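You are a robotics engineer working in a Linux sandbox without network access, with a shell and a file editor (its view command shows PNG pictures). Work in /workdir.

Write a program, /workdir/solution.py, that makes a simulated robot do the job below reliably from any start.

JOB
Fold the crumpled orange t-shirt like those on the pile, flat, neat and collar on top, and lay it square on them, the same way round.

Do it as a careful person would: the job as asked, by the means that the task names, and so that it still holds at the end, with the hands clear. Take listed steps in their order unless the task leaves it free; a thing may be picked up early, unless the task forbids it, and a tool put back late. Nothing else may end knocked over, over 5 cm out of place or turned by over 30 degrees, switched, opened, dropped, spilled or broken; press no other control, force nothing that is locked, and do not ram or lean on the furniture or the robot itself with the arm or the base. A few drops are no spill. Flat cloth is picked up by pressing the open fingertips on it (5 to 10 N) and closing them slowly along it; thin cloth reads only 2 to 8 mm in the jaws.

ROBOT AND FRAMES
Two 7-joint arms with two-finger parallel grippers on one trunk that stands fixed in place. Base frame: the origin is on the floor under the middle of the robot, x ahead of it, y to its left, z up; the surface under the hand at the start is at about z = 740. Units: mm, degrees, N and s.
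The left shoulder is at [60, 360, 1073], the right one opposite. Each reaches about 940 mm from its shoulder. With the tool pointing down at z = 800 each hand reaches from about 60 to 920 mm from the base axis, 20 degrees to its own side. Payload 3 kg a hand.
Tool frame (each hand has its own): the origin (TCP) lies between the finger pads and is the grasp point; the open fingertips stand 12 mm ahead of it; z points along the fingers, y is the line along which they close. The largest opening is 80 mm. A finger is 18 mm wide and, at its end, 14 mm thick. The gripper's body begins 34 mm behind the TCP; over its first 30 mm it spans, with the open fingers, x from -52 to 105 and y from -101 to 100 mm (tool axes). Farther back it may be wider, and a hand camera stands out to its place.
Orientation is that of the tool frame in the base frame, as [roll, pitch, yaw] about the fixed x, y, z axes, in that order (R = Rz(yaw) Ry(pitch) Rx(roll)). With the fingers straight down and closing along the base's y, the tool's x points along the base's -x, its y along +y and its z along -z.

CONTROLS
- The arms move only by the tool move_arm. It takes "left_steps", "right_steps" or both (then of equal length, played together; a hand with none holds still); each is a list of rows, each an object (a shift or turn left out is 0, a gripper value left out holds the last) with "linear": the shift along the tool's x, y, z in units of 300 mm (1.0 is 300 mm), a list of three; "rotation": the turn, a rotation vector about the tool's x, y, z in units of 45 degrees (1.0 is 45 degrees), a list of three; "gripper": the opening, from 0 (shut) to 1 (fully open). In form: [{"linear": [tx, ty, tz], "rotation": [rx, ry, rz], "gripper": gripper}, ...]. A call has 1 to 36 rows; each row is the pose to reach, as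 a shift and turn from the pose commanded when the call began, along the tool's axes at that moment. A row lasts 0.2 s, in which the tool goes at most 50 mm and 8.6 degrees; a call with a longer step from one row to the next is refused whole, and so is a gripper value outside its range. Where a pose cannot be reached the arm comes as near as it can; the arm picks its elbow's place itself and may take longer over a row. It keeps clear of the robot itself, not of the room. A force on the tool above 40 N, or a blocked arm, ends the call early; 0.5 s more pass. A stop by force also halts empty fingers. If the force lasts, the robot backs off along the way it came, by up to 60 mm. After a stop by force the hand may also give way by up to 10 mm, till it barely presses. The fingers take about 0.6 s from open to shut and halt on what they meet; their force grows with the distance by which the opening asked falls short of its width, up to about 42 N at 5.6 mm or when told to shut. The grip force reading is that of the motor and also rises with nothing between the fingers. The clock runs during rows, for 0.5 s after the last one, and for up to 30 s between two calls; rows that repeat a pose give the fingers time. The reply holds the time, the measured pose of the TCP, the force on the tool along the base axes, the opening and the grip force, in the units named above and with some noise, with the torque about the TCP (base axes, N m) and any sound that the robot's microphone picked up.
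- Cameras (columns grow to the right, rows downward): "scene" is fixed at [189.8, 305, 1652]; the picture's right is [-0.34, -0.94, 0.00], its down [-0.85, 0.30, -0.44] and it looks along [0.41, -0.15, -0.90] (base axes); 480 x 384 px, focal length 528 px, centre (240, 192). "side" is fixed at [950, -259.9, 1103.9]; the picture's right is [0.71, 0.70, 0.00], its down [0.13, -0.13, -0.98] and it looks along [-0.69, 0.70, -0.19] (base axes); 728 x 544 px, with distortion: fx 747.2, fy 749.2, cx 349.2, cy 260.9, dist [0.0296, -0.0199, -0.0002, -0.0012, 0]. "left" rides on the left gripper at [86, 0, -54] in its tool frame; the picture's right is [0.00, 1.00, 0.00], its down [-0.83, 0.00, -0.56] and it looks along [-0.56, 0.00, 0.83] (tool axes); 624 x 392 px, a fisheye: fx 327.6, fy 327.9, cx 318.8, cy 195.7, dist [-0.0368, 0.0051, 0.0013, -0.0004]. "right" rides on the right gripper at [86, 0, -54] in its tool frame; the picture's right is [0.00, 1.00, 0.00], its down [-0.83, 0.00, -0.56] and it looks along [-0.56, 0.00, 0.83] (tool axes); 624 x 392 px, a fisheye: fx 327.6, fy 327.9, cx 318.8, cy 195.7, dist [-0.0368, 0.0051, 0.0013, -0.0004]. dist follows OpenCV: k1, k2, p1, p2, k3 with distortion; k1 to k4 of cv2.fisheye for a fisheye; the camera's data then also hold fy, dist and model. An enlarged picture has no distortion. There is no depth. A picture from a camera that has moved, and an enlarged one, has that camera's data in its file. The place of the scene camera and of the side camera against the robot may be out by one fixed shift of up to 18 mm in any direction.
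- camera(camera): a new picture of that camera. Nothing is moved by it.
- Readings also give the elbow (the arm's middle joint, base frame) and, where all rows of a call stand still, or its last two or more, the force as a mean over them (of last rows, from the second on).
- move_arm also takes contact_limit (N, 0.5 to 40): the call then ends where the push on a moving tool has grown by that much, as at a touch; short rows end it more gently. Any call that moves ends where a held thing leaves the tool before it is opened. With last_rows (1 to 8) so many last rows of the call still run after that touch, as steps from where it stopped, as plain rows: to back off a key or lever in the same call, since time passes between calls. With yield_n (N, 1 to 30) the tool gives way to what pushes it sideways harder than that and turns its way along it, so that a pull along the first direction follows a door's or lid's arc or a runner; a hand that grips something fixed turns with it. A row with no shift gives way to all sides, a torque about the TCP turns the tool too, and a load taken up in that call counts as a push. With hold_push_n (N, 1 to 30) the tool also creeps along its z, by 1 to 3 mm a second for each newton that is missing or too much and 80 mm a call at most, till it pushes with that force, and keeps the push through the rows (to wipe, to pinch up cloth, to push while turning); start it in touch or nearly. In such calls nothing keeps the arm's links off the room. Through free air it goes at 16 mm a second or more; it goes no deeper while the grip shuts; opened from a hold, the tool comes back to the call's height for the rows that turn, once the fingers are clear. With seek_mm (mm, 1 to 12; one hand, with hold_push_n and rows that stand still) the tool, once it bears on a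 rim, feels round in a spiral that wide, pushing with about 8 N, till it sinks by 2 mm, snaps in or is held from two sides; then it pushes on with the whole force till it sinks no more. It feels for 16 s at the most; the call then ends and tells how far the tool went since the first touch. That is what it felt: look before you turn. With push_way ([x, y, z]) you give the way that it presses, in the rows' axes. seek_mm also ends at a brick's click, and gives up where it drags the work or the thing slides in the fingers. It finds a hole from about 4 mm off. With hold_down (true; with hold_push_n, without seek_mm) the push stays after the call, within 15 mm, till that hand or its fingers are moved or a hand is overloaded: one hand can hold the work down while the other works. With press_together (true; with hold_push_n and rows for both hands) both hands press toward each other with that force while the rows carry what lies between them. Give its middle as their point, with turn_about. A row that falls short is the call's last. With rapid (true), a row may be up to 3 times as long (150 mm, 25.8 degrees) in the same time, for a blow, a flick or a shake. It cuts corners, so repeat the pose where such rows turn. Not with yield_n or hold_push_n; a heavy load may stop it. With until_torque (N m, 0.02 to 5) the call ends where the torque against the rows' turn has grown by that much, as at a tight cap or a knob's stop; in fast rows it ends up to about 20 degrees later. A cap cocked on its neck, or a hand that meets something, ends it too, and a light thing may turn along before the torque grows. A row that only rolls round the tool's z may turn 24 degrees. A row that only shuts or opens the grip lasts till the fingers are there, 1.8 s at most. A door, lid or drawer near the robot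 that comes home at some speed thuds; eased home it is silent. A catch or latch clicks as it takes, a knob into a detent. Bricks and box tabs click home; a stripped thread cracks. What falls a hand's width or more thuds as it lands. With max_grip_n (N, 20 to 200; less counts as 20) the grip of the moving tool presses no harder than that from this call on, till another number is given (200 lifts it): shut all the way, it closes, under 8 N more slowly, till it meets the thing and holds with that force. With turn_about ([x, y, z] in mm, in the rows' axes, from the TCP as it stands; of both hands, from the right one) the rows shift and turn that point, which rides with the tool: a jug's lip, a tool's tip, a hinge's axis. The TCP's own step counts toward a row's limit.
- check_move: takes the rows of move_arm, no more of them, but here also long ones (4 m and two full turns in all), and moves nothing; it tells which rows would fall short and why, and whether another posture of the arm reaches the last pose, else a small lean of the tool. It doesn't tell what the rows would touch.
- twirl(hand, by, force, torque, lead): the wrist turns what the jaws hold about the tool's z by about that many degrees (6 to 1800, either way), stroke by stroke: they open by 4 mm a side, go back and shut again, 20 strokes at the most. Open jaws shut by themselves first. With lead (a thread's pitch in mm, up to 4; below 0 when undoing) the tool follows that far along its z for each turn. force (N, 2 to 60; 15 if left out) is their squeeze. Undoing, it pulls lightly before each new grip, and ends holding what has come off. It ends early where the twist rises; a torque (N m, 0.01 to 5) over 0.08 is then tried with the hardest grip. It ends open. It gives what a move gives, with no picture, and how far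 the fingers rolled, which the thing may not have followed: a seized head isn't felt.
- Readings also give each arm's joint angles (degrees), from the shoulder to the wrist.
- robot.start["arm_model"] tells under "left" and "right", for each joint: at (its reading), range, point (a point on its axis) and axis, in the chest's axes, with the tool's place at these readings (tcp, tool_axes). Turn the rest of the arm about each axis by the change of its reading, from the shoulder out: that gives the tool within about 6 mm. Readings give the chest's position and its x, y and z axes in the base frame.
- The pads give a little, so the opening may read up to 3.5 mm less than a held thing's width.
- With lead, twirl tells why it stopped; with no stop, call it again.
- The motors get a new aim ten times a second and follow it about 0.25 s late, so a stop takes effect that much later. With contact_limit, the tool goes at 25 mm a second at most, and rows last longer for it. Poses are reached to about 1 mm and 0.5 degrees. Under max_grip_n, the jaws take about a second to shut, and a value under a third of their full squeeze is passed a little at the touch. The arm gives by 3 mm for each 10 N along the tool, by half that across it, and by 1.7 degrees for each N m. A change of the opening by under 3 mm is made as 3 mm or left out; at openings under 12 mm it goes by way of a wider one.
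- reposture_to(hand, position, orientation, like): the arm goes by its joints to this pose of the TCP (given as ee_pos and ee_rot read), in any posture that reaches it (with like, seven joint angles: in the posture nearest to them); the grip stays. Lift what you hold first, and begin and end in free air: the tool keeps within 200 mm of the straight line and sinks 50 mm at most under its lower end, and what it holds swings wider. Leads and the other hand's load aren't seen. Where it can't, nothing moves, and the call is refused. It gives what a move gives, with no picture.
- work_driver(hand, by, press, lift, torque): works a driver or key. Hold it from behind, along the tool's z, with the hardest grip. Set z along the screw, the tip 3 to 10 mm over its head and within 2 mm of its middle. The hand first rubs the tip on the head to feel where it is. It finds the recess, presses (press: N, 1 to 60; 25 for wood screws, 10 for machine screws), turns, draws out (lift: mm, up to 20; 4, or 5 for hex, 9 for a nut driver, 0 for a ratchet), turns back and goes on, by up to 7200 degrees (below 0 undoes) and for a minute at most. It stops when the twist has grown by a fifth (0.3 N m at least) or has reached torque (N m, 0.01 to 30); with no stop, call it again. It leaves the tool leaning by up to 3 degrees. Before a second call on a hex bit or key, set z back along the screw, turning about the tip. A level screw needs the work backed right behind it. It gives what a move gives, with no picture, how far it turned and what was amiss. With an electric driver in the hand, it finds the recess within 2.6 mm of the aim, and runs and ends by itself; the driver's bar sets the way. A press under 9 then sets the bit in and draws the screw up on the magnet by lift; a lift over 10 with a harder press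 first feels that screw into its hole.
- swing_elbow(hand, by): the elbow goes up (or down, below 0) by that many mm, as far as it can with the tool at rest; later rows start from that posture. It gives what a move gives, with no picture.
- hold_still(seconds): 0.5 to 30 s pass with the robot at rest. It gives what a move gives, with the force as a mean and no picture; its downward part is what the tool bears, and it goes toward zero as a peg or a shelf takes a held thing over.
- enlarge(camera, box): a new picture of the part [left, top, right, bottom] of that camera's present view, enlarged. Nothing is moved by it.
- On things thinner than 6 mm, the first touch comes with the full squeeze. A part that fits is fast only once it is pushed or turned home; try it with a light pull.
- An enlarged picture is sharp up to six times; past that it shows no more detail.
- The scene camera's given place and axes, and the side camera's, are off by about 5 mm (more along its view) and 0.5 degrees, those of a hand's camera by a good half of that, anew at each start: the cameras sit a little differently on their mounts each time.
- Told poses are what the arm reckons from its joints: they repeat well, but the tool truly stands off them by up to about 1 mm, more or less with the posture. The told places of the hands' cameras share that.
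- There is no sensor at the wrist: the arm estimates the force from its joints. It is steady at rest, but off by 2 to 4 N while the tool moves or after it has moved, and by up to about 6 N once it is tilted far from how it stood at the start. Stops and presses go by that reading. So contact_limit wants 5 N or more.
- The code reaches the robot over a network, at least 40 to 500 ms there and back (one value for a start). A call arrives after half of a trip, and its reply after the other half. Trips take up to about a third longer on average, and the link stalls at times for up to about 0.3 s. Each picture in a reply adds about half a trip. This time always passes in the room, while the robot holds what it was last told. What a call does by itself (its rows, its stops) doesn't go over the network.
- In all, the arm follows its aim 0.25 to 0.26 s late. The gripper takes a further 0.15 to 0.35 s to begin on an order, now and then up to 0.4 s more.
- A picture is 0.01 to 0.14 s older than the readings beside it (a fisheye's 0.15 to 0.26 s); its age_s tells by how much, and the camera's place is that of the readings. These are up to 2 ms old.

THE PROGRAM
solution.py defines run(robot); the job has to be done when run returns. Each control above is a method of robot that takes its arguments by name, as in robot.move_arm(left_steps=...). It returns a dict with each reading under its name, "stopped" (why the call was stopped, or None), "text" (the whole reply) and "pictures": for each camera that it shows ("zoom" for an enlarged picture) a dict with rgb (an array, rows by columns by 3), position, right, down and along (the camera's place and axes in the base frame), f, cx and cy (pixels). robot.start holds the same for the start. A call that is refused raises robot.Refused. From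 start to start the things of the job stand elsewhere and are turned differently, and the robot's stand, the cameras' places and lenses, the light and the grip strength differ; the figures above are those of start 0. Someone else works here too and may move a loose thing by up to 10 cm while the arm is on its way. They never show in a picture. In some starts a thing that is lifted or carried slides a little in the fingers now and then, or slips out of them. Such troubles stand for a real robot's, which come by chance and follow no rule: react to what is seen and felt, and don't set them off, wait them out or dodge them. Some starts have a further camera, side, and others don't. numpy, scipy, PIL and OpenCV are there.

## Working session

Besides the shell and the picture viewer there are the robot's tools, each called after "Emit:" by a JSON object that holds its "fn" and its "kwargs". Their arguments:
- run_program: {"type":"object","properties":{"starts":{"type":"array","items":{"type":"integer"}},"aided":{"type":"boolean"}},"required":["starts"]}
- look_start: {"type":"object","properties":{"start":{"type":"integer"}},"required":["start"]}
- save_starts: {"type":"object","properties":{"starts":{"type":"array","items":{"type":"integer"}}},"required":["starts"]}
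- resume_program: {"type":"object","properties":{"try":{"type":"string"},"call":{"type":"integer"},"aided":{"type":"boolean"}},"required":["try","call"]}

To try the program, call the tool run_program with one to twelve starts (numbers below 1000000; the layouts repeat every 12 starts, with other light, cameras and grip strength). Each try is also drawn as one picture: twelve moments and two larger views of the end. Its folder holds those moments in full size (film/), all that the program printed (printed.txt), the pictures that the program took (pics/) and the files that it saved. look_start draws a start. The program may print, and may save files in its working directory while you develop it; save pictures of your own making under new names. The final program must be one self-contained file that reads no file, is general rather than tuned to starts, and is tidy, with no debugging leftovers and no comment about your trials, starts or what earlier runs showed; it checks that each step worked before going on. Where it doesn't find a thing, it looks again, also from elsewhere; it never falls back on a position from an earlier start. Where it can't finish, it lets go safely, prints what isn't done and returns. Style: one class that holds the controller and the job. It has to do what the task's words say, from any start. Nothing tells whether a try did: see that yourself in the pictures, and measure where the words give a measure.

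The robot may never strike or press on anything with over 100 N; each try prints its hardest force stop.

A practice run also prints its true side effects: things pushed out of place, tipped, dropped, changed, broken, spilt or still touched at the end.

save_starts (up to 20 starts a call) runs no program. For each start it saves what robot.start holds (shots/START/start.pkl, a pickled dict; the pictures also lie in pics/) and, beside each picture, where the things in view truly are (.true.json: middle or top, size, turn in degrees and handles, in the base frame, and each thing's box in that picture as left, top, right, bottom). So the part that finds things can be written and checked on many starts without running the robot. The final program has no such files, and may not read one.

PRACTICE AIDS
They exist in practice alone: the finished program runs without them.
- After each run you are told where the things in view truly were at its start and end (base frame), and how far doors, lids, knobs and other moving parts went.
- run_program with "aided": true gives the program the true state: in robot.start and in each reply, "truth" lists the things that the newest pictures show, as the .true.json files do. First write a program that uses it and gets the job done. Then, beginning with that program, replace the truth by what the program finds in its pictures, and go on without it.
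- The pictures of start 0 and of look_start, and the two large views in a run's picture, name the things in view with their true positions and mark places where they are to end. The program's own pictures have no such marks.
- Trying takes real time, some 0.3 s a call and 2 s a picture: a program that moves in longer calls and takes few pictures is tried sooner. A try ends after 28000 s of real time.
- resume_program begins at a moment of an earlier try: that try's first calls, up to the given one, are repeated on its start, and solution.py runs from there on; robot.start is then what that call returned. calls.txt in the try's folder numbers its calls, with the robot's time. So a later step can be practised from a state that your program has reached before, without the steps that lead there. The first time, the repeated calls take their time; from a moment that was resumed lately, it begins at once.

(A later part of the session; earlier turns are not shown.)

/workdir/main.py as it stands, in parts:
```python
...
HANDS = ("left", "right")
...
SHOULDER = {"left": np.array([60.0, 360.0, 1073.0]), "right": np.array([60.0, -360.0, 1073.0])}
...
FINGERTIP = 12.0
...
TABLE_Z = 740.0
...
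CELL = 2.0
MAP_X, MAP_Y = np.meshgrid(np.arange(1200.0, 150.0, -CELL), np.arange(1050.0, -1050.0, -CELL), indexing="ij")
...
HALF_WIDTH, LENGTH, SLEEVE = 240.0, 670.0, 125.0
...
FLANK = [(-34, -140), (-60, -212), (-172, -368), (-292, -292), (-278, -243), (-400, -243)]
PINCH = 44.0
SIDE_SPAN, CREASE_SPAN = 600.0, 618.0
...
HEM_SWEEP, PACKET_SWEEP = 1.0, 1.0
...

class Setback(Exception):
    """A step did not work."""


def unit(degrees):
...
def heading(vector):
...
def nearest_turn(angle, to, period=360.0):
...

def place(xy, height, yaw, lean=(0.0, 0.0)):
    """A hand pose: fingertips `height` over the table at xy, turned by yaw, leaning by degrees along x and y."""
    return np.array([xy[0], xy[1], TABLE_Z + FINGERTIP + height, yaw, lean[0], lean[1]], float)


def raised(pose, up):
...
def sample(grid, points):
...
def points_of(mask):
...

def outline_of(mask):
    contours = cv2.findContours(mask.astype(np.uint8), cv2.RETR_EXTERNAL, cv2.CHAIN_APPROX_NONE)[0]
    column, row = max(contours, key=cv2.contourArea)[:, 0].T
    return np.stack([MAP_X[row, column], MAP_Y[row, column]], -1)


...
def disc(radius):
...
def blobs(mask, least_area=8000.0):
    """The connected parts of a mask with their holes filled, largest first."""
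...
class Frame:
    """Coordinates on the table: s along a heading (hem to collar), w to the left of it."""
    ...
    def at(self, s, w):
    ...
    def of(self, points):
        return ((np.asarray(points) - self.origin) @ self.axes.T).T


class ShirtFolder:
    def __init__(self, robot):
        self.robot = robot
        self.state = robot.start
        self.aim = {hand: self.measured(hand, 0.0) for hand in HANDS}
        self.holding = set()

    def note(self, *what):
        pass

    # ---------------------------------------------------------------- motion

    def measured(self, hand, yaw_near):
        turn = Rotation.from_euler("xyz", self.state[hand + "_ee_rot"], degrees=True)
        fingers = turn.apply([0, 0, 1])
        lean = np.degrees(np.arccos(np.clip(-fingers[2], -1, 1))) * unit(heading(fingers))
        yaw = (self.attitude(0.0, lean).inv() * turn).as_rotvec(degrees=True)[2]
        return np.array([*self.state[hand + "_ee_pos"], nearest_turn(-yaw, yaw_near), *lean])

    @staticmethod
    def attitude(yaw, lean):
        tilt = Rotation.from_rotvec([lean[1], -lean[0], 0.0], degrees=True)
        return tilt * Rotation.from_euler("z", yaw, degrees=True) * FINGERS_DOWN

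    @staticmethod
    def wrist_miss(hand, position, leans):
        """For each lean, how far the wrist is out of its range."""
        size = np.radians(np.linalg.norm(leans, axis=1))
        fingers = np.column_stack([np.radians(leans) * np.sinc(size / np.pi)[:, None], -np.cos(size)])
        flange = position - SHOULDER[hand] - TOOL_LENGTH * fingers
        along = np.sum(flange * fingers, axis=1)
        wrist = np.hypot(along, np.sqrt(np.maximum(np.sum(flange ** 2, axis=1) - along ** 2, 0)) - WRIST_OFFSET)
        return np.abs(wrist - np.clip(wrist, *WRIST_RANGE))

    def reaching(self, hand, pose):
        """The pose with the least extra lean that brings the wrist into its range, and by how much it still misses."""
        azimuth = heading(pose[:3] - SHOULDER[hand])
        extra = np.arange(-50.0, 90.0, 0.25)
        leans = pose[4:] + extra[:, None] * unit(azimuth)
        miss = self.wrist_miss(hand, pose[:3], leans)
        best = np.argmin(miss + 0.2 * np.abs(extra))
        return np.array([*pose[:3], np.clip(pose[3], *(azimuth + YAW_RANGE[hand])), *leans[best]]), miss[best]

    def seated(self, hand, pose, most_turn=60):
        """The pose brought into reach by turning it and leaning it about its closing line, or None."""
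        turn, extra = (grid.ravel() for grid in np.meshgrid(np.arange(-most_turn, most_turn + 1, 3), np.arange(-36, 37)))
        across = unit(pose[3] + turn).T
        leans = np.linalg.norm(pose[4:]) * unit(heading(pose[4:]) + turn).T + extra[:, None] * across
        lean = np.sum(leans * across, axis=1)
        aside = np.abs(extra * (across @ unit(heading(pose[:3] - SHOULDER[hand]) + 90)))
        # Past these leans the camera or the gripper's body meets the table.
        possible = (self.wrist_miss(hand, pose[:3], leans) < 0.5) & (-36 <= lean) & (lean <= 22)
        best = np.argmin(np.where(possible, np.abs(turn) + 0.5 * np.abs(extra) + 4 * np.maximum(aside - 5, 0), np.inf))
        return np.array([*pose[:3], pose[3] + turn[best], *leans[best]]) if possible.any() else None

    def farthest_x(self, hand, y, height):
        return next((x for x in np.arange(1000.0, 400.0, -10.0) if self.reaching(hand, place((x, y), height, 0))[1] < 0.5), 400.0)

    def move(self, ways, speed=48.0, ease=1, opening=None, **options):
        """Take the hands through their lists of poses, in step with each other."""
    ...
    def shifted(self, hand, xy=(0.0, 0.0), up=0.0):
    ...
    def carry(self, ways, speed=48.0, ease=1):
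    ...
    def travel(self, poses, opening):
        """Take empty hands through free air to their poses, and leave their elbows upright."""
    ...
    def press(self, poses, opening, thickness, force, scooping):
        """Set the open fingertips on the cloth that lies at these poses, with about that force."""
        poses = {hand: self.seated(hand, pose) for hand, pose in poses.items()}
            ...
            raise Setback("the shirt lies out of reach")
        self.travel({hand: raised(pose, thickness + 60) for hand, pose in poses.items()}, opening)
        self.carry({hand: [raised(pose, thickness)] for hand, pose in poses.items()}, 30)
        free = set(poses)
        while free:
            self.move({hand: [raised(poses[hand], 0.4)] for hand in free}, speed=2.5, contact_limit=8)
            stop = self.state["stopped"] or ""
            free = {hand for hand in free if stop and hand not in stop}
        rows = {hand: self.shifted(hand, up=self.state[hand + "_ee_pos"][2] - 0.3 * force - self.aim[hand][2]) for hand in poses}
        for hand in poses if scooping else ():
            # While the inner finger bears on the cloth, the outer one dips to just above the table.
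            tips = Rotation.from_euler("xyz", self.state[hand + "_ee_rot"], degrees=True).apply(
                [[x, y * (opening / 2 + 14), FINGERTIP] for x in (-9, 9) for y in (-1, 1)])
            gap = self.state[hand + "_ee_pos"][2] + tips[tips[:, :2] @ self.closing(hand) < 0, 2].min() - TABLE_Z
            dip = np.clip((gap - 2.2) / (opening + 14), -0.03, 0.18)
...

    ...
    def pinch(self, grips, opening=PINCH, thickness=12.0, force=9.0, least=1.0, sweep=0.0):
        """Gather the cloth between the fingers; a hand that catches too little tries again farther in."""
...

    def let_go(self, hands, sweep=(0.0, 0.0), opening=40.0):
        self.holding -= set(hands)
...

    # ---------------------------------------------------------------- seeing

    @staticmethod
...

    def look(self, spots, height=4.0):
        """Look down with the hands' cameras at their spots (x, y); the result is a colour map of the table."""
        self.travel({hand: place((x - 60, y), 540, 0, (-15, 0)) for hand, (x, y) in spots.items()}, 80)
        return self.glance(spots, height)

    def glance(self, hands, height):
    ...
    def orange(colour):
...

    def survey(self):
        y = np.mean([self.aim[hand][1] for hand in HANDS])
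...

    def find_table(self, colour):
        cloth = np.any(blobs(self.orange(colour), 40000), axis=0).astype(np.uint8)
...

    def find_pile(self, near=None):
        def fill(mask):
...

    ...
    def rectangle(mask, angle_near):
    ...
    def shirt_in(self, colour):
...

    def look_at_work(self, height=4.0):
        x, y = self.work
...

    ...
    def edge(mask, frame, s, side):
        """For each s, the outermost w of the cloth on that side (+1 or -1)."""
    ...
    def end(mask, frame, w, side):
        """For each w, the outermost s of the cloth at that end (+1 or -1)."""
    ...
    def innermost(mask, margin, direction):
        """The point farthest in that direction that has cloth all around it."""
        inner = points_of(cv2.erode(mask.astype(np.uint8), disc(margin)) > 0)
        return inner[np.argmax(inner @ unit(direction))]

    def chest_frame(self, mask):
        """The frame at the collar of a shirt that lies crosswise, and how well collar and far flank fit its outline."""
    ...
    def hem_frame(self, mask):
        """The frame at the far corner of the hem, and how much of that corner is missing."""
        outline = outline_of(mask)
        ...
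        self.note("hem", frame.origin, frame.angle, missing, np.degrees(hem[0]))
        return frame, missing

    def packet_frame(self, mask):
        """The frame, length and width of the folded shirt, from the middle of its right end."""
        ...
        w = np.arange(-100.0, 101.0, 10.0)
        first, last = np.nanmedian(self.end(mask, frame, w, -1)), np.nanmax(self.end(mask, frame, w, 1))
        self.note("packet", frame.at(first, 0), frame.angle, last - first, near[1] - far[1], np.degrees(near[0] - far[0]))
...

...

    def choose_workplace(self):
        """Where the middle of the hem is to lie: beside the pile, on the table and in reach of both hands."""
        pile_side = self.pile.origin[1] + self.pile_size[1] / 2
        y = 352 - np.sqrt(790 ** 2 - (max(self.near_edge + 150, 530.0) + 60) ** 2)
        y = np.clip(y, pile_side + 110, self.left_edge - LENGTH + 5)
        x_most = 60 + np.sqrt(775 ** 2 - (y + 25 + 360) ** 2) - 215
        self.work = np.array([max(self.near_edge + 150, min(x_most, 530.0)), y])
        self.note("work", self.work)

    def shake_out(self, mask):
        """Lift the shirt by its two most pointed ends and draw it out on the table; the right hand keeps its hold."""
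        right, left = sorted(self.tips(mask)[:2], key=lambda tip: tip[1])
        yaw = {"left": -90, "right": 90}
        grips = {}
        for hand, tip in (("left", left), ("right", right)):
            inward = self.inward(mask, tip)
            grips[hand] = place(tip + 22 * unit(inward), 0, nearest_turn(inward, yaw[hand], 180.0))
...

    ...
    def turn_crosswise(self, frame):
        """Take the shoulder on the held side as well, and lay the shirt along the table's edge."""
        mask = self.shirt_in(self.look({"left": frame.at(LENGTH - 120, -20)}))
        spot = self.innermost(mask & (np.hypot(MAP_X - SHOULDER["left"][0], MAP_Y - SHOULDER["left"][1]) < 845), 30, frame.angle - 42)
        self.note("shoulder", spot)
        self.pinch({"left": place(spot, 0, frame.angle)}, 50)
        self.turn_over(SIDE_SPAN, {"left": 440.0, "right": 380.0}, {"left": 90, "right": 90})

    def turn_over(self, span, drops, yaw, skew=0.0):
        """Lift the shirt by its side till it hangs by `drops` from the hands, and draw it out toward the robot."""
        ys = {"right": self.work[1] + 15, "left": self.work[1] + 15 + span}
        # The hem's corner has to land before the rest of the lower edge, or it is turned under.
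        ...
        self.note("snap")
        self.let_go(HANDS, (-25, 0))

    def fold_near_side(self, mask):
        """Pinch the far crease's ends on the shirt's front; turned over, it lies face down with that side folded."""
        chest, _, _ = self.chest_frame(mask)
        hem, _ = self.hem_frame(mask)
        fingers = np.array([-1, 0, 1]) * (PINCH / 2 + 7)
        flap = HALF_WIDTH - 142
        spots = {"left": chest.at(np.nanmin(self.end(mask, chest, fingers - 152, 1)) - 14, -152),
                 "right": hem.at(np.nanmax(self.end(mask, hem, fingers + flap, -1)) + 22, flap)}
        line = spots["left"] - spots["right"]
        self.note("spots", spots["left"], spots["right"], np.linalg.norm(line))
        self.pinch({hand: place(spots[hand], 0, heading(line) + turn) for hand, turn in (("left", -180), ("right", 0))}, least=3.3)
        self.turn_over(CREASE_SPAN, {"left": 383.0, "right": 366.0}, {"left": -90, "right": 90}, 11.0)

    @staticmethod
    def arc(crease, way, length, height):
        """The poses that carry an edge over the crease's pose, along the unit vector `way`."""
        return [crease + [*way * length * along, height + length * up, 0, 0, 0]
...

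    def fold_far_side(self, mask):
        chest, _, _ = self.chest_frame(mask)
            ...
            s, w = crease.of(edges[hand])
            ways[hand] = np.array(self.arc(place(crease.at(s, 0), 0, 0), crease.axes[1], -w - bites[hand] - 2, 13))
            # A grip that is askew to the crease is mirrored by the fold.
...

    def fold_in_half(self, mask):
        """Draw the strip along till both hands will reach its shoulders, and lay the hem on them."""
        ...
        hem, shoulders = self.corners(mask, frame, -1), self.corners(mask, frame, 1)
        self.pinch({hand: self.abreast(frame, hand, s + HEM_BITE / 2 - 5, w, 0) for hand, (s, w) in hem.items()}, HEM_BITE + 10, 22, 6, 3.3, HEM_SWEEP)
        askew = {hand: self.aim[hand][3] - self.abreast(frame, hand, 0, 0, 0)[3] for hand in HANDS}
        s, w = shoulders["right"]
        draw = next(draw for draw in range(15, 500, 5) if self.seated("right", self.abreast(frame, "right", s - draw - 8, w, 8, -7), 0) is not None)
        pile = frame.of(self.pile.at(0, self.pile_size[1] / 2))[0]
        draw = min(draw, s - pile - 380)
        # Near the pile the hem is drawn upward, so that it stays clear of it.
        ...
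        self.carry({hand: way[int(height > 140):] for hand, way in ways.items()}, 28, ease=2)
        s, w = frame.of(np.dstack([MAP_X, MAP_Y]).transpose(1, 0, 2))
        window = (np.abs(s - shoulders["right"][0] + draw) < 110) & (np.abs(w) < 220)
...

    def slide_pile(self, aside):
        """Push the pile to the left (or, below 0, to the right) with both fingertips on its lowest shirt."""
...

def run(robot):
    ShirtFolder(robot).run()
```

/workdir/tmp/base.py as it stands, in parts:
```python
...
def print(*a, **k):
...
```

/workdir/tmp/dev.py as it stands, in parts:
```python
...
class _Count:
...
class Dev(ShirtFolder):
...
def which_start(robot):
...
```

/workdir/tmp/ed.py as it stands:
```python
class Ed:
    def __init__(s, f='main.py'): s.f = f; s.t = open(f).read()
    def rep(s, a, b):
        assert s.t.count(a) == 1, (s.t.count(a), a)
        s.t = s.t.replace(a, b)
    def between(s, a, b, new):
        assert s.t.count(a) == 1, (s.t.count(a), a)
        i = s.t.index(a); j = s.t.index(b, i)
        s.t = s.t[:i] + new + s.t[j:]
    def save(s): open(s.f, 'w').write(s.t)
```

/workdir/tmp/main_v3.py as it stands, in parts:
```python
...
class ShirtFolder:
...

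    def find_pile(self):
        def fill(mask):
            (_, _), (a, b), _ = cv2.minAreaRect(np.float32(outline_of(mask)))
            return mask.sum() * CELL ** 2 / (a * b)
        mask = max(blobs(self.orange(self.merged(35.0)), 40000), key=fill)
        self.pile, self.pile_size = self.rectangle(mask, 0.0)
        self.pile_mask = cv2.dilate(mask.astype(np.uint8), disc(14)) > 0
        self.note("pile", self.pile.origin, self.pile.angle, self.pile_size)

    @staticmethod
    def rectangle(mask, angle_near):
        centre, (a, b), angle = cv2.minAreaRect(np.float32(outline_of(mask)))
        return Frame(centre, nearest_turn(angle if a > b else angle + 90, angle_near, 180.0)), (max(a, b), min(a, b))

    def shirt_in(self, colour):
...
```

```bash
cd /workdir && cat > tmp/e1.py <<'EOF'
import sys; sys.path.insert(0,'tmp')
from ed import Ed
e=Ed()
e.between('PINCH = 44.0','class Setback','''SLEEVE_TIP, PRINT_TO_SHOULDER = 360.0, 164.0

# The folds.
PINCH = 44.0
SIDE_SPAN, CREASE_SPAN = 600.0, 618.0
WIDTH_AT_CHEST, WIDTH_AT_HEM = 278.0, 264.0
HEM_BITE, PACKET_BITE = 38.0, 50.0
LANDING, DRAWN_OUT = 48.0, 148.0
TUG_BACK, TUG_SWEEP, TUG_OPENING, TUG_HEIGHT = 18.0, 0.0, 40.0, 20.0
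PILE_HEIGHT = 39.0
MOST_STEPS, MOST_FLIPS = 24, 8


''')
e.rep('''        self.holding = set()

''','''        self.holding = set()
        self.face_down, self.flips = False, 0
        self.pile = self.pile_home = None

''')
# press
e.between('''        self.travel({hand: raised(pose, thickness + 60)''','''        rows = {hand: self.shifted(hand, up=self.state''','''        self.travel({hand: raised(pose, thickness + 60) for hand, pose in poses.items()}, opening)
        for hand, pose in poses.items():
            self.check_in_place(hand, pose)
        self.carry({hand: [raised(pose, thickness)] for hand, pose in poses.items()}, 30)
        free = set(poses)
        for _ in range(4):
            arrived = self.move({hand: [raised(poses[hand], 0.4)] for hand in free}, speed=2.5, contact_limit=8)
            free = {hand for hand in free if not arrived and hand not in (self.state["stopped"] or "")}
            if not free:
                break
        else:
            raise Setback("a hand could not get down to the shirt")
''')
e.rep('''    # ---------------------------------------------------------------- seeing
''','''    def put_down(self):
        """Set down on the table whatever is still held, and lift the empty hands clear."""
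        held, self.holding = self.holding, set()
        self.move({hand: [self.shifted(hand, up=max(TABLE_Z + 200 - self.aim[hand][2], 0))] for hand in HANDS})
        if held:
            shift = self.work + [30, LENGTH / 2] - np.mean([self.aim[hand][:2] for hand in HANDS], axis=0)
            self.move({hand: [self.shifted(hand, shift)] for hand in HANDS}, 30)
            self.move({hand: [self.shifted(hand, (-60, 0), TABLE_Z + 100 - self.aim[hand][2])] for hand in held}, 30)
            self.let_go(held)

    # ---------------------------------------------------------------- seeing
''')
e.rep('''        return self.glance(spots, height)
''','''        colour = self.glance(spots, height)
        self.cloth = self.orange(colour)
        return colour
''')
e.rep('def look(self, spots, height=4.0):','def look(self, spots, height=6.0):')
e.between('    def survey(self):','    def find_table','''    def orange_share(self, hand, spot, radius, height, expected=False):
        """The share of the patch around a spot where the hand's camera sees cloth other than as expected."""
        colour = self.glance([hand], height)
        patch = (np.hypot(MAP_X - spot[0], MAP_Y - spot[1]) < radius) & colour.any(axis=2)
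        share = np.count_nonzero(patch & (self.orange(colour) != expected)) / max(np.count_nonzero(patch), 1)
        self.note("share", hand, 100 * share, int(patch.sum()))
        return share

    def check_in_place(self, hand, pose):
        if self.orange_share(hand, pose, 50, pose[2] - TABLE_Z - FINGERTIP + 6, self.cloth) > 0.35:
            raise Setback("the shirt is no longer where it was seen")

    def survey(self):
        """Find the table and the pile, from several places if need be."""
        middle = np.mean([self.aim[hand][1] for hand in HANDS])
        for x, y in ((510, middle), (620, 100), (450, -100), (450, 300)):
            colour = self.look({"left": (x, y + 150), "right": (x, y - 350)}, 0.0)
            if self.find_pile():
                return self.find_table(colour)
        raise Setback("the pile is not in view")

''')
e.between('    def find_pile(','    @staticmethod\n    def rectangle','''    def find_pile(self):
        """Take the pile's place from the last look; tells whether it was seen whole."""
        found = []
        for mask in blobs(self.orange(self.merged(35.0)), 60000):
            frame, (length, width) = self.rectangle(mask, 0.0)
            if 320 < length < 440 and 250 < width < 340 and area_of(mask) > 0.8 * length * width and abs(frame.angle) < 45:
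                found.append((frame, (length, width), mask))
        if found:
            self.pile, self.pile_size, mask = min(found, key=lambda pile: pile[0].origin[1])
            self.pile_mask = cv2.dilate(mask.astype(np.uint8), disc(14)) > 0
            self.note("pile", self.pile.origin, self.pile.angle, np.array(self.pile_size))
        return bool(found)

''')
e.rep('''def outline_of(''','''def area_of(mask):
    return np.count_nonzero(mask) * CELL ** 2


def outline_of(''')
e.between('    def look_at_work(','    @staticmethod\n    def tips','''    def look_at_work(self, shift=(0.0, 0.0)):
        x, y = self.work + shift
        colour = self.look({"left": (x + 80, y + 500), "right": (x + 40, y)})
        self.find_pile()
        mask = self.shirt_in(colour)
        self.face_down &= len(self.ink(colour, mask)) < 110
        return mask

    def look_at_pile(self, height):
        self.move({hand: [self.shifted(hand, up=max(TABLE_Z + 240 - self.aim[hand][2], 0))] for hand in HANDS})
        return self.look({"left": (self.work[0] + 10, 380), "right": self.pile.origin + [30, 0]}, height)

    @staticmethod
    def ink(colour, mask):
        """The points of the print on the chest: unlike a wrinkle, it is both darker and paler than the cloth around it."""
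        def dip(grid, blur, radius):
            grid = cv2.GaussianBlur(grid, (0, 0), blur)
            return 1 - grid / np.maximum(cv2.morphologyEx(grid, cv2.MORPH_CLOSE, disc(radius)), 0.01)
        tint = (colour[..., 0] - colour[..., 2]) / (colour.sum(axis=2) + 20)
        ink = (np.minimum(dip(colour[..., 0], 0.8, 14), dip(tint, 1.2, 20)) > 0.13) & (cv2.erode(mask.astype(np.uint8), disc(14)) > 0)
        groups = cv2.connectedComponents(cv2.dilate(ink.astype(np.uint8), disc(14)))[1]
        return points_of(ink & (groups == np.argmax(np.bincount(groups[ink], minlength=1))))

''')
e.between('    def choose_workplace','    def shake_out','''    def choose_workplace(self):
        """Where the middle of the hem is to lie: beside the pile, on the table and in reach of both hands."""
        self.pile_side = self.pile.origin[1] + self.pile_size[1] / 2
        x = max(self.near_edge + 150, 530.0)
        easy, utmost = (352 - np.sqrt(reach ** 2 - (x + 60) ** 2) for reach in (790, 875))
        y = min(max(easy, self.pile_side + 100), max(utmost, self.left_edge - LENGTH - 20))
        x_most = 60 + np.sqrt(800 ** 2 - min(y + 25 + 360, 800) ** 2) - 215
        self.work = np.array([max(self.near_edge + 150, min(x_most, x)), y])
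        self.note("work", self.work)

    def spread_out(self, mask):
        self.return_pile()
        self.face_down, self.flips = False, 0
        self.turn_crosswise(self.shake_out(mask))

''')
e.between('''        mask = self.shirt_in(self.look({"left": frame.at(LENGTH - 120''','''        spot = self.innermost''','''        colour = self.look({"left": frame.at(LENGTH - 120, -20)})
        mask = self.shirt_in(colour)
        self.face_down = len(self.ink(colour, mask)) < 110
''')
e.rep('''{"left": 90, "right": 90})

    def turn_over(self, span, drops, yaw, skew=0.0):''','''{"left": 90, "right": 90}, max(self.work[1] - 45, self.pile_side + 100))

    def turn_over(self, span, drops, yaw, hem_y, skew=0.0):''')
e.rep('''{"right": self.work[1] + 15, "left": self.work[1] + 15 + span}''','''{"right": hem_y + 15, "left": hem_y + 15 + span}''')
e.rep('''        self.let_go(HANDS, (-25, 0))
''','''        self.let_go(HANDS, (-25, 0))
        self.face_down = not self.face_down
''')
e.between('    def fold_near_side','    @staticmethod\n    def arc','''    def fold_near_side(self, mask):
        """Pinch the ends of the far crease and turn the shirt over: that side then lies folded, next to the robot."""
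        self.flips += 1
        chest, _, _ = self.chest_frame(mask)
        hem, _, _ = self.hem_frame(mask)
        fingers = np.array([-1, 0, 1]) * (PINCH / 2 + 7)
        shoulder = max(-152.0, self.side(mask, chest, -80, -1) + 12)
        flap = 12.0 if shoulder > -152 else HALF_WIDTH - 142
        spots = {"left": chest.at(self.known(np.fmin.reduce(self.end(mask, chest, fingers[int(flap < 30):] + shoulder, 1))) - 14, shoulder),
                 "right": hem.at(self.known(np.fmax.reduce(self.end(mask, hem, fingers[int(flap < 30):] + flap, -1))) + 22, flap)}
        line = spots["left"] - spots["right"]
        self.note("spots", spots["left"], spots["right"], np.linalg.norm(line))
        self.pinch({hand: place(spots[hand], 0, heading(line) + turn) for hand, turn in (("left", -180), ("right", 0))}, least=3.3)
        self.turn_over(CREASE_SPAN, {"left": 383.0, "right": 366.0}, {"left": -90, "right": 90}, self.work[1], 11.0)

''')
e.between('    def fold_far_side','''            ways[hand] = np.array(self.arc(place(crease''','''    def lay_flaw(self, mask):
        """How far the shirt with one side folded is from its due shape; up to 1 is good."""
        chest, collar_fit, flank_fit = self.chest_frame(mask)
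        hem, missing, slant = self.hem_frame(mask)
        flaws = [(1 - collar_fit) / 0.3, (1 - flank_fit) / 0.55, abs(self.side(mask, chest, -90, 1) - WIDTH_AT_CHEST / 2) / 11,
                 abs(self.side(mask, hem, 70, 1) - HALF_WIDTH - WIDTH_AT_HEM / 2) / 18, missing / 14, abs(slant) / 5,
                 (SLEEVE_TIP + chest.of(self.sleeve_tip(mask, chest))[1]) / 30]
        self.note("lay flaws", np.array(flaws))
        return max(flaws)

    def fold_far_side(self, mask):
        """Take the far sleeve and the far corner of the hem, and lay them over the back."""
        chest, _, _ = self.chest_frame(mask)
        hem, _, _ = self.hem_frame(mask)
        at_chest = 0.7 * self.side(mask, chest, -90, 1) - 0.85 * WIDTH_AT_CHEST
        ends = [chest.at(-600, self.side(mask, chest, -600, 1) - WIDTH_AT_HEM), chest.at(-90, at_chest)]
        crease = Frame(ends[1], heading(ends[1] - ends[0]))
        edges = {"left": self.sleeve_tip(mask, chest) - 6 * crease.axes[0], "right": hem.at(22, 0)}
        bites = {"left": 38, "right": 30}
        pleats = {"left": np.clip(SLEEVE_TIP + chest.of(edges["left"])[1], 0, 30), "right": 0}
        self.note("spots", *crease.of(edges["left"]), *crease.of(edges["right"]), pleats["left"])
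        # The sleeve stays flat only if the fingers close across its upper seam.
        self.pinch({hand: place(edges[hand] + (bites[hand] - PINCH / 2) * crease.axes[1], 0, crease.angle + turn)
                    for hand, turn in (("left", -132), ("right", 0))})
        ways = {}
        for hand in HANDS:
            s, w = crease.of(edges[hand]) - [0, pleats[hand]]
''')
e.between('''    @staticmethod
    def scoop(''','    def let_go','')
e.rep('''        return frame, missing

''','''        return frame, missing, np.degrees(hem[0])

    @staticmethod
    def sleeve_tip(mask, chest):
        outline = outline_of(mask & (MAP_Y > chest.origin[1] - 330))
        return outline[np.argmax(outline @ unit(chest.angle - 80))]

''')
e.rep('''corner of the hem, and how much of that corner is missing."""''','''corner of the hem, how much of that corner is missing, and the hem's slant."""''')
e.rep('''    @staticmethod
    def straight(''','''    @staticmethod
    def known(measure):
        if not np.all(np.isfinite(measure)):
            raise Setback("an edge of the shirt is missing")
        return measure

    def side(self, mask, frame, s, side):
        """The w of the cloth's edge on that side, around s."""
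        return self.known(middling(self.edge(mask, frame, s + np.arange(-24.0, 25.0, 6.0), side)))

    @staticmethod
    def straight(''')
e.rep('''def place(''','''def middling(values):
    values = values[np.isfinite(values)]
    return np.median(values) if len(values) else np.nan


def place(''')
e.rep('''        inner = points_of(cv2.erode(mask.astype(np.uint8), disc(margin)) > 0)
''','''        inner = points_of(cv2.erode(mask.astype(np.uint8), disc(margin)) > 0)
        if not len(inner):
            raise Setback("the shirt lies out of reach")
''')
e.between('''    @staticmethod
    def abreast''','    def fold_in_half','''    @staticmethod
    def abreast(frame, hand, s, w, height, tilt=0.0):
        """The pose of a hand at the folded shirt's end, tilted along s; the hands lean apart to make room for each other."""
        spot = frame.at(s, w)
        if hand == "left":
            apart = np.interp(np.linalg.norm(spot - SHOULDER[hand][:2]), [510, 590], [14, 0])
            return place(spot, height, frame.angle - 270, tilt * frame.axes[0] + apart * frame.axes[1])
        return place(spot, height, frame.angle - 90, tilt * frame.axes[0] - 15 * frame.axes[1])

    def corners(self, mask, frame, end):
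        """Where each hand takes that end (+1 or -1) of the folded shirt, as (s, w) on its edge."""
        rough = self.known(middling(self.end(mask, frame, np.arange(-100.0, 101.0, 10.0), end)))
        found = {}
        for hand, side in (("left", -1), ("right", 1)):
            w = self.side(mask, frame, rough - end * 47, side) - side * (27 if end > 0 else 23)
            found[hand] = np.array([self.known(middling(self.end(mask, frame, w + np.arange(-8.0, 9.0, 4.0), end))), w])
        self.note("corners", *found.values())
        return found

    def strip_flaw(self, mask):
        """How far the shirt with both sides folded is from its due shape; up to 1 is good."""
        frame, length, _ = self.packet_frame(mask)
        chest, collar_fit, _ = self.chest_frame(mask)
        s = np.linspace(40, length - 48, 12)
        due = np.interp(s, [75, length - 90], [WIDTH_AT_HEM, WIDTH_AT_CHEST]) / 2
        bulge = self.known([side * self.edge(mask, frame, s, side) - due for side in (1, -1)])
        flaws = [(1 - collar_fit) / 0.35, abs(frame.of(chest.origin)[1]) / 16, np.abs(bulge).max() / 15]
        self.note("strip flaws", np.array(flaws), np.int32(bulge).tolist())
        return max(flaws)

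''')
e.rep('22, 6, 3.3, HEM_SWEEP)','22, 6, 3.3, 0.5)')
e.rep('''        draw = next(draw for draw in range(15, 500, 5) if self.seated("right", self.abreast(frame, "right", s - draw - 8, w, 8, -7), 0) is not None)
''','''        draw = next((draw for draw in range(15, 500, 5) if self.seated("right", self.abreast(frame, "right", s - draw - 8, w, 8, -7), 0) is not None), 500)
''')
e.rep('draw = min(draw, s - pile - 380)','draw = min(draw, s - pile - 368)')
e.between('    def slide_pile','def run(robot)','''    def push_pile(self, aside):
        """Push the pile to the left (or, below 0, to the right) with both fingertips on its lowest shirt."""
        side = np.sign(aside)
        reach = self.pile_size[1] / 2 + 15

        def pose(push, height, lean):
            return place(self.pile.at(10, side * (push - reach)), height, self.pile.angle + 89, lean * self.pile.axes[1])
        # On the way back the lean keeps the gripper's body off the shirt that has been laid on top.
        leans = range(-30 if side < 0 else 0, 0)
        lean = next((lean for lean in leans if np.allclose(self.reaching("right", pose(-35, 6, lean))[0], pose(-35, 6, lean))), 0)
        self.travel({"right": pose(-30, 150, lean)}, 80)
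        self.carry({"right": [pose(-25, 6, lean)]}, 30, ease=2)
        self.move({"right": [pose(abs(aside), 6, lean)]}, 14, ease=3)
        self.note("snap")
        self.pile = Frame(self.pile.at(0, self.pile.of(self.aim["right"][:2])[1] + side * reach), self.pile.angle)
        back = -35 * side * self.pile.axes[1]
        self.move({"right": [self.shifted("right", back, 8), self.shifted("right", 1.4 * back, 150)]}, 30)

    def bring_pile(self, goal):
        for _ in range(4):
            aside = self.pile.of(goal)[1]
            if abs(aside) < 20:
                return
            self.push_pile(aside)
            self.look_at_pile(9.0)
            self.find_pile()
        raise Setback("the pile does not slide to its place")

    def return_pile(self):
        if self.pile_home is not None:
            self.bring_pile(self.pile_home)
            self.pile_home = None

    def fetch_pile(self, mask):
        """Slide the pile toward the folded shirt till the left hand reaches its far corner, and look at both."""
        self.look_at_pile(9.0)
        self.find_pile()
        if self.pile_home is None:
            self.pile_home = self.pile.origin
        room = self.pile.of(outline_of(mask))[1].min() - self.pile_size[1] / 2 - 30
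        need = next((aside for aside in range(0, 900, 5) if np.linalg.norm(self.pile.at(DRAWN_OUT, 118 + aside) - SHOULDER["left"][:2]) < 812), room)
        self.note("aside", need, room)
        self.bring_pile(self.pile.at(0, max(min(room, need), 0)))
        return self.shirt_in(self.merged(9.0))

    def lift_packet(self, mask):
        """Scoop up shoulders and hem together and begin to lift them; gives the frame, the hanging length and each hand's w."""
        frame, _, _ = self.packet_frame(mask)
        corners = self.corners(mask, frame, 1)
        self.pinch({hand: self.abreast(frame, hand, s - PACKET_BITE / 2 + 5, w, 0, -4) for hand, (s, w) in corners.items()}, PACKET_BITE + 10, 36, 6, 3.0, 0.5)
        grips = dict(self.aim)
        askew = {hand: np.array([0, 0, 0, grips[hand][3] - self.abreast(frame, hand, 0, 0, 0)[3], 0, 0]) for hand in HANDS}
        shoulders = {hand: frame.at(s - 22, 1.05 * w) for hand, (s, w) in corners.items()}
        hang, middle = np.mean(list(corners.values()), axis=0) - [PACKET_BITE, 0]
        frame = Frame(frame.at(0, middle), frame.angle)
        ws = {hand: 1.02 * (corners[hand][1] - middle) for hand in HANDS}
        rising = {hand: self.abreast(frame, hand, hang - 5, w, 50) + askew[hand] for hand, w in ws.items()}
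        self.carry({hand: [rising[hand], self.abreast(frame, hand, 0.85 * hang, w, 0.4 * hang)] for hand, w in ws.items()}, 32, ease=2)
        self.note("hands")
        if max(self.orange_share(hand, spot, 14, 4.0) for hand, spot in shoulders.items()) > 0.5:
            self.carry({hand: [rising[hand], raised(grips[hand], 10)] for hand in HANDS}, 25, ease=2)
            self.let_go(HANDS, 48 * frame.axes[0])
            raise Setback("a shoulder stayed on the table")
        return frame, hang, ws, askew

    def recheck_pile(self):
        """With the shirt hanging before it, see whether the pile's collar end is still where it was."""
        s, w = self.pile.of_map()
        seen = blobs(self.orange(self.glance(["right"], 35.0)) & (s > -90) & (np.abs(w) < 280) & (MAP_Y > self.right_edge), 30000)
        if seen:
            frame, _ = self.rectangle(seen[0], 0.0)
            frame = Frame(frame.origin, nearest_turn(frame.angle, self.pile.angle, 90.0))
            s, w = frame.of(outline_of(seen[0]))
            now = Frame(frame.at(s.max() - self.pile_size[0] / 2, 0), frame.angle)
            self.note("recheck", now.origin - self.pile.origin, now.angle - self.pile.angle, np.ptp(w))
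            if abs(np.ptp(w) - self.pile_size[1]) < 25 and np.linalg.norm(now.origin - self.pile.origin) > 20:
                self.pile_home = self.pile_home + now.origin - self.pile.origin
                self.pile = now

    def top_frame(self):
        """The frame on the pile in which the hands stand abreast: s runs from the collar to the fold."""
        return Frame(self.pile.at(0, 2), self.pile.angle + 180)

    def lay_on_pile(self, mask):
        """Lift the folded shirt till it hangs, set its fold at the pile's near edge and lay it forward."""
        frame, hang, ws, askew = self.lift_packet(self.fetch_pile(mask))
        top = self.top_frame()
        turning = [Frame(frame.at(0.2 * hang, 0), angle) for angle in np.linspace(frame.angle, top.angle, 6)]
        self.carry({hand: [self.abreast(frame, hand, 0.6 * hang, w, 0.68 * hang),
                           *[self.abreast(turned, hand, 0, w, hang + 60) for turned in turning],
                           self.abreast(top, hand, hang - LANDING, w - 150, PILE_HEIGHT + hang + 50),
                           self.abreast(top, hand, hang - LANDING, w, PILE_HEIGHT + hang + 40)] for hand, w in ws.items()}, 32, ease=4)
        self.note("snap")
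        self.recheck_pile()
        top = self.top_frame()
        stations = (0, 1.14), (0.02, 0.98), (0.22, 0.875), (0.54, 0.64), (0.77, 0.41), (0.94, 0.19), (1, 0.075)
        self.carry({hand: [self.abreast(top, hand, (1 - along) * hang - LANDING, w, PILE_HEIGHT + up * hang) - along * askew[hand]
                           for along, up in stations] for hand, w in ws.items()}, 25, ease=2)
        self.note("snap")
        self.let_go(HANDS, -48 * top.axes[0])

    def inspect(self):
        """Look at the shirt on the pile; gives the frame of its print and how far the cloth extends on each side."""
        colour = self.look_at_pile(50.0)
        found = [mask for mask in blobs(self.orange(colour)) if sample(mask, self.pile.origin)]
        if not found:
            raise Setback("the pile is not in view")
        self.note("map", colour, found[0])
        ink = self.ink(colour, found[0])
        if len(ink) < 110:
            raise Setback("the shirt does not lie with its chest on top")
        centre, _, angle = cv2.minAreaRect(np.float32(ink))
        s, w = self.pile.of(outline_of(found[0]))
        extent = {"collar": s.max() + 6, "fold": -s.min(), "left": w.max(), "right": -w.min()}
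        self.note("inspect", self.pile.of(centre), nearest_turn(angle, 0, 90.0) - self.pile.angle, np.array(list(extent.values())),
                  "front", self.end(found[0], self.pile, [125, 110, 76, 0, -76, -110, -125], 1) + 6, "back", self.end(found[0], self.pile, [110, 0, -110], -1),
                  "left", self.edge(found[0], self.pile, [-150, 0, 120], 1), "right", self.edge(found[0], self.pile, [-150, 0, 120], -1))
        return Frame(centre, nearest_turn(angle, self.pile.angle, 90.0)), extent

    def draw_out_chest(self, starts, goals):
        """Pinch the shoulders and draw them forward over the hem, which stays behind."""
        top, ws = self.top_frame(), {"left": -110, "right": 110}
        self.middle = self.pile.at(-100, 0)
        self.pinch({hand: self.abreast(top, hand, -starts[hand], w, PILE_HEIGHT) for hand, w in ws.items()}, TUG_OPENING, 36, 5, 2.0, TUG_SWEEP)
        self.carry({hand: [self.abreast(top, hand, -np.interp(along, [0, 1], [starts[hand], goals[hand]]), 1.02 * w, PILE_HEIGHT + height)
                           for along, height in ((0.1, 18 + TUG_HEIGHT), (0.88, 18 + TUG_HEIGHT), (1, 12))] for hand, w in ws.items()}, 16, ease=2)
        self.note("snap")
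        self.note("hands")
        self.let_go(HANDS, -20 * top.axes[0])

    def square_up(self):
        logo, extent = self.inspect()
        for _ in range(2):
            s, skew = self.pile.of(logo.origin)[0], 50 * np.radians(logo.angle - self.pile.angle)
            if s > -25:
                break
            start = s + PRINT_TO_SHOULDER - TUG_BACK
            self.draw_out_chest({"left": start - skew, "right": start + skew}, dict.fromkeys(HANDS, DRAWN_OUT))
            logo, extent = self.inspect()
        if extent["collar"] < self.pile_size[0] / 2 + 5:
            self.draw_out_chest(dict.fromkeys(HANDS, DRAWN_OUT - 8), dict.fromkeys(HANDS, DRAWN_OUT + 16))
            logo, extent = self.inspect()

    def next_step(self, mask):
        """The step that the shirt's outline calls for."""
        frame, (length, width) = self.rectangle(mask, 90.0)
        crosswise = abs(frame.angle - 90) < 25
        folded = crosswise and self.face_down and width < 335 and area_of(mask) > 0.82 * length * width
        if folded and 300 < length < 420:
            return self.lay_on_pile
        if not (crosswise and 590 < length < 760 and area_of(mask) > 150000):
            return self.spread_out
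        leeway = 0.8 + 0.2 * self.flips
        if folded and self.strip_flaw(mask) < leeway:
            return self.fold_in_half
        if not folded and self.face_down and self.flips and self.lay_flaw(mask) < leeway:
            return self.fold_far_side
        return self.fold_near_side if self.flips < MOST_FLIPS else self.spread_out

    def fold(self):
        """Look and take the next step, till the shirt lies on the pile."""
        shift = np.zeros(2)
        for count in range(MOST_STEPS):
            if self.pile_home is None:
                self.choose_workplace()
            try:
                mask = self.look_at_work(shift)
                step = self.next_step(mask)
                self.note("STEP", step.__name__, self.flips, self.face_down)
                step(mask)
                if step == self.lay_on_pile:
                    return
                shift = np.zeros(2)
            except Setback as trouble:
                print("Trying again:", trouble)
                self.note("SETBACK", trouble)
                self.put_down()
                shift = 60 * unit(135 * count)
        raise Setback("the shirt could not be folded")

    def run(self):
        for steps in ((self.survey, self.fold, self.square_up), (self.return_pile,)):
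            try:
                for step in steps:
                    step()
            except Setback as trouble:
                print("Not done:", trouble)
                self.put_down()
        self.note("end")


''')
e.rep('''        return ((np.asarray(points) - self.origin) @ self.axes.T).T
''','''        return ((np.asarray(points) - self.origin) @ self.axes.T).T

    def of_map(self):
        return self.of(np.dstack([MAP_X.T, MAP_Y.T]))
''')
e.rep('frame.of(np.dstack([MAP_X, MAP_Y]).transpose(1, 0, 2))','frame.of_map()')
e.rep('''first, last = np.nanmedian(self.end(mask, frame, w, -1)), np.nanmax(self.end(mask, frame, w, 1))''','''first, last = self.known((middling(self.end(mask, frame, w, -1)), np.fmax.reduce(self.end(mask, frame, w, 1))))''')
e.save()
EOF
python tmp/e1.py && cat > tmp/mock.py <<'EOF'
# dry run of main.py on recorded maps: python tmp/mock.py RUN start [v]
import sys, pickle, cv2, numpy as np
sys.path.insert(0, '.')
import main; from main import *
run_, st = sys.argv[1], int(sys.argv[2]); V = len(sys.argv) > 3
np.set_printoptions(precision=1, suppress=True, legacy="1.25", linewidth=200)
class Fake:
    class Refused(Exception): pass
    def __init__(s):
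        s.start = pickle.load(open(f'shots/{st}/start.pkl', 'rb')); s.s = dict(s.start); s.s['text'] = ''; s.s['stopped'] = None; s.t = 0
    def move_arm(s, contact_limit=None, **kw):
        s.s = dict(s.s); n = 0
        for h in HANDS:
            rows = kw.get(h + '_steps')
            if not rows: continue
            n = len(rows); assert n <= 36
            R = Rotation.from_euler('xyz', s.s[h + '_ee_rot'], degrees=True); p = np.array(s.s[h + '_ee_pos']); lp, lR = p, R
            for r in rows:
                q = p + R.apply(np.array(r['linear']) * 300); Q = R * Rotation.from_rotvec(np.array(r['rotation']) * 45, degrees=True)
                assert np.linalg.norm(q - lp) <= 50 and np.degrees((lR.inv() * Q).magnitude()) <= 8.6
                low = (q + Q.apply([(105, 0, -34), (-52, 0, -34), (25, 100, -34), (25, -100, -34), (-25, 100, -34), (-25, -100, -34)]))[:, 2].min() - 740
                if low < 4: print('   LOW', h, q, round(low))
                lp, lR = q, Q
            s.s[h + '_ee_pos'] = q.tolist(); s.s[h + '_ee_rot'] = Q.as_euler('xyz', degrees=True).tolist()
            if 'gripper' in r: s.s[h + '_opening'] = max(r['gripper'] * 80, 6)
        s.t += n * .2 + .8; s.s['time'] = s.t
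        return s.s
    def camera(s, camera): return {'pictures': {camera: None}}
def load(k): return cv2.imread(f'runs/{run_}_start{st}/map{k:02d}.png', -1)
class M(ShirtFolder):
    k = 1
    def note(s, tag, *w):
        if tag == 'draw': s.draw = int(w[0])
        if tag == 'move':
            miss = [round(s.reaching(h, s.aim[h])[1]) for h in HANDS]
            if V or max(miss) > 0: print('  ', *[s.aim[h].round() for h in HANDS], miss, round(s.robot.t))
        elif tag not in ('map', 'snap', 'hands') and (V or tag not in ('pile', 'chest', 'hem', 'work', 'packet', 'corners', 'spots')): print(tag, *[round(x, 1) if isinstance(x, float) else x for x in w])
    def orange_share(s, *a): return 0
    def lay_flaw(s, m): ShirtFolder.lay_flaw(s, m); return 0
    def strip_flaw(s, m): ShirtFolder.strip_flaw(s, m); return 0
    def let_go(s, *a): ShirtFolder.let_go(s, *a); s.k += 1
    def glance(s, hands, height):
        if s.k < 5 or (s.k == 5 and not s.holding): s.col = load(s.k)[..., 2::-1].astype(np.float32)
        else:
            m = np.roll(load(5)[..., 3] == 255, s.draw // 2, axis=1)
            m &= MAP_Y > MAP_Y[m].max() - 355
            a, b = s.pile.of_map()
            m = (m if s.k < 7 else False) | ((abs(a) < 178) & (abs(b) < 141))
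            s.col = np.where(m[..., None], np.float32([200, 100, 50]), np.float32([200, 200, 200]))
            if s.k >= 7: s.col[(abs(a - (-90 if s.k == 7 else 10)) < 10) & (abs(b) < 66)] = (100, 60, 55)
        return s.col
    def merged(s, h): return s.col
m = M(Fake()); m.run(); print('work', m.work, 'time', m.robot.t)
EOF
for s in 0 1 2 3 4 5 6 7 8 9 10 11; do (python tmp/mock.py 020 $s > tmp/mock$s.txt 2>&1 &) ; done; sleep 45; for s in 0 1 2 3 4 5 6 7 8 9 10 11; do echo "== $s"; grep -vE "^(STEP|inspect|recheck|end|shoulder)" tmp/mock$s.txt; done; cat tmp/mock0.txt | grep -E "^(STEP|inspect|recheck|end)"
```

```text
== 0
table 270.0 918.0 -376.0
lay flaws [0.6 0.9 2.3 0.8 0.2 0.  1.1]
strip flaws [0.4 1.4 0.5] [[-1, 0, 2, 5, 3, 3, 3, 3, 1, 1, 0, -6], [6, 4, 3, 2, 4, 2, 0, 0, 2, 6, 8, 1]]
dip left -1.4
dip right -1.5
draw 403.8 230.0 0.0
aside 0 -4.6
dip left -4.4
dip right -4.5
work [449.4 139.2] time 207.00000000000003
== 1
table 320.0 470.0 -824.0
lay flaws [0.6 1.2 3.4 0.8 0.1 0.3 1.5]
strip flaws [0.6 1.8 1.2] [[9, 6, 8, 7, 6, 2, 2, 0, 0, -4, -4, -5], [6, 7, 9, 8, 5, 3, 1, 0, -2, -5, 0, -18]]
dip left 0.4
dip right -1.5
draw 130 50.0 0.0
aside 270 390.0
dip left -3.0
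dip right -4.5
work [ 530. -220.] time 245.0
== 2
table 316.0 572.0 -728.0
lay flaws [0.8 0.6 0.1 2.2 2.4 0.9 0.3]
strip flaws [0.4 0.6 0.5] [[-6, -2, 0, 1, 0, 1, 2, 3, 2, 5, 4, 0], [-7, 0, 1, 0, 1, 0, -2, -1, 1, 7, 7, -5]]
dip left 0.4
dip right -1.5
draw 130 95.4 0.0
aside 165 310.5
dip left -2.6
dip right -4.5
work [ 530.  -173.4] time 242.0
== 3
table 418.0 658.0 -628.0
lay flaws [0.3 0.6 0.4 0.1 0.2 0.3 0.8]
strip flaws [0.5 0.3 1.9] [[5, 6, 6, 5, 4, 3, 3, 4, 3, 2, 2, -1], [2, 3, 5, 4, 5, 4, 6, 5, 2, 0, -8, -28]]
dip left 0.4
dip right -1.5
draw 210 149.5 0.0
aside 210 190.3
dip left -2.6
dip right -4.5
work [ 568. -111.] time 242.4
== 4
table 418.0 626.0 -685.0
lay flaws [0.3 1.2 0.5 0.6 0.6 0.6 0.7]
strip flaws [0.5 0.8 1. ] [[8, 9, 13, 12, 13, 14, 12, 9, 6, 1, -2, -7], [15, 12, 14, 11, 10, 7, 9, 8, 5, 8, 2, -2]]
dip left 0.2
dip right -1.5
draw 190 124.5 0.0
aside 275 242.3
dip left -2.6
dip right -4.5
work [ 568.  -127.3] time 242.19999999999996
== 5
table 416.0 512.0 -780.0
lay flaws [0.5 0.7 1.2 0.3 0.1 0.8 0.2]
strip flaws [0.4 0.9 1.3] [[-7, -7, -5, -4, -5, -4, -4, -7, -8, -11, -15, -20], [3, 0, -1, -6, -9, -12, -12, -13, -8, -1, 14, 14]]
dip left 0.4
dip right -1.5
draw 165 65.7 0.0
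aside 385 352.0
dip left -2.6
dip right -4.5
work [ 566. -178.] time 245.8
== 6
table 418.0 518.0 -770.0
lay flaws [0.6 0.9 0.  0.3 0.5 1.8 0.5]
strip flaws [0.6 1.  1.5] [[2, 9, 11, 9, 8, 9, 9, 4, 1, -1, -1, -6], [5, 8, 12, 8, 7, 6, 6, 5, 2, 1, -6, -23]]
dip left 0.4
dip right -1.5
draw 200 63.9 0.0
aside 375 332.0
dip left -2.6
dip right -4.5
work [ 568. -172.] time 246.60000000000002
== 7
table 268.0 620.0 -674.0
lay flaws [0.3 0.4 0.4 0.3 0.2 0.3 0. ]
strip flaws [0.2 0.6 0.7] [[0, 0, 0, -1, -3, -2, 0, -1, 0, 0, 0, -2], [-1, 0, 0, 0, 0, -1, 0, -2, -1, 2, 7, 11]]
dip left 0.4
dip right -1.5
draw 145 120.6 0.0
aside 60 255.0
dip left -2.6
dip right -4.5
work [ 530.  -159.5] time 240.4
== 8
table 418.0 798.0 -522.0
lay flaws [0.6 0.6 1.4 0.5 0.1 0.5 1. ]
strip flaws [0.6 0.2 1.3] [[4, 6, 7, 6, 4, 2, 3, 0, -1, -3, -2, -8], [5, 5, 6, 5, 5, 3, 2, 1, 0, -4, -7, -19]]
dip left 0.4
dip right -1.5
draw 355 199.3 0.0
aside 110 86.7
dip left -2.6
dip right -4.5
work [568.   -7.6] time 238.60000000000008
== 9
table 272.0 614.0 -678.0
lay flaws [0.7 0.6 0.5 0.3 0.  0.6 0.2]
strip flaws [0.4 0.4 0.6] [[3, 4, 7, 8, 7, 8, 9, 8, 5, 6, 5, 5], [2, 3, 8, 7, 6, 7, 8, 7, 6, 7, 4, 2]]
dip left 0.4
dip right -1.5
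draw 145 117.5 0.0
aside 60 254.5
dip left -2.7
dip right -4.5
work [ 530.  -164.6] time 241.0
== 10
table 274.0 916.0 -376.0
lay flaws [0.4 1.3 0.4 0.8 0.1 1.7 0.9]
strip flaws [1.7 8.3 1.8] [[0, 2, 4, 6, 5, 6, 7, 2, 2, 0, -4, -8], [-1, 3, 7, 11, 8, 5, 2, -2, -8, 2, 8, -27]]
dip left -1.4
dip right -1.5
draw 401.3 230.0 0.0
aside 0 2.1
dip left -4.4
dip right -4.6
work [448.8 139.8] time 206.60000000000002
== 11
table 320.0 366.0 -924.0
lay flaws [0.6 0.2 1.3 0.2 0.3 0.4 0. ]
strip flaws [0.4 0.7 0.4] [[2, 3, 5, 5, 4, 3, 5, 1, 2, 1, 1, 0], [3, 2, 4, 4, 5, 4, 2, 0, 1, 0, 4, 5]]
dip left -2.5
dip right -1.5
draw 20 50.0 0.0
aside 370 504.0
dip left -2.7
dip right -4.5
work [ 530.  -294.2] time 248.2
STEP spread_out 0 False
STEP fold_near_side 0 False
STEP fold_far_side 1 True
STEP fold_in_half 1 True
STEP lay_on_pile 1 True
recheck [-0. -0.] 0.0 282.0
inspect [-90.4   0.8] -0.6 [184. 178. 141. 141.] front [184. 184. 184. 183. 184. 184. 184.] back [-177. -178. -177.] left [141. 141. 140.] right [-140. -140. -141.]
inspect [ 9.6 -0.1] -0.6 [184. 178. 141. 141.] front [184. 184. 184. 183. 184. 184. 184.] back [-177. -178. -177.] left [141. 141. 140.] right [-140. -140. -141.]
end
```

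```bash
cd /workdir && cat > tmp/probe_arms.py <<'EOF'

class P(Dev):
    k2 = 5
    def note(s, tag, *w):
        if tag == 'draw': s.draw = int(w[0])
        if tag not in ('snap', 'hands', 'map', 'end'): Dev.note(s, tag, *w)
    def orange_share(s, *a): return 0
    def strip_flaw(s, m): return 0
    def pinch(s, grips, opening=PINCH, thickness=12.0, force=9.0, least=1.0, sweep=0.0):
        Dev.pinch(s, grips, opening, thickness, force, -1, sweep); s.holding = set(); s.held = True
    def let_go(s, *a): Dev.let_go(s, *a); s.k2 += 1; s.held = False
    def glance(s, hands, height):
        d = getattr(s, 'draw', 0)
        a, b = Frame((PX, PY - d), PA).of_map()
        m = (a > 0) & (a < 650) & (abs(b) < 137)
        if s.k2 > 5: m &= a > 325
        a, b = s.pile.of_map()
        m = (m if s.k2 < 7 else False) | ((abs(a) < 178) & (abs(b) < 141))
        s.col = np.where(m[..., None], np.float32([200, 100, 50]), np.float32([200, 200, 200]))
        if s.k2 >= 7: s.col[(abs(a - (-90 if s.k2 == 7 else 10)) < 10) & (abs(b) < 66)] = (100, 60, 55)
        return s.col
    def merged(s, h): return s.col
    def survey(s):
        s.pile = Frame(PP, 0.0); s.pile_size = (356, 282); s.near_edge, s.left_edge, s.right_edge = PP[0] - 205, PP[1] + 1014, PP[1] - 286
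        s.face_down = True; s.flips = 1
VARIANTS = {0: dict(TABLE_Z=860.0, PX=445, PY=135, PA=90, PP=(475, -94)), 10: dict(TABLE_Z=860.0, PX=425, PY=135, PA=88, PP=(475, -94)),
            1: dict(TABLE_Z=860.0, PX=435, PY=135, PA=92, PP=(475, -94)), 11: dict(TABLE_Z=860.0, PX=575, PY=-195, PA=90, PP=(625, -494)),
            2: dict(TABLE_Z=860.0, PX=535, PY=-240, PA=90, PP=(525, -544)), 3: dict(TABLE_Z=860.0, PX=535, PY=-310, PA=90, PP=(525, -644)), 4: dict(TABLE_Z=860.0, PX=570, PY=-15, PA=90, PP=(625, -244))}
def run(robot):
    v = VARIANTS.get(which_start(robot), {}); globals().update(v)
    f = P(_Count(robot)); f.note("variant", v); f.run()
EOF
cat main.py tmp/dev.py tmp/probe_arms.py > solution.py
```

```text
(no output)
```

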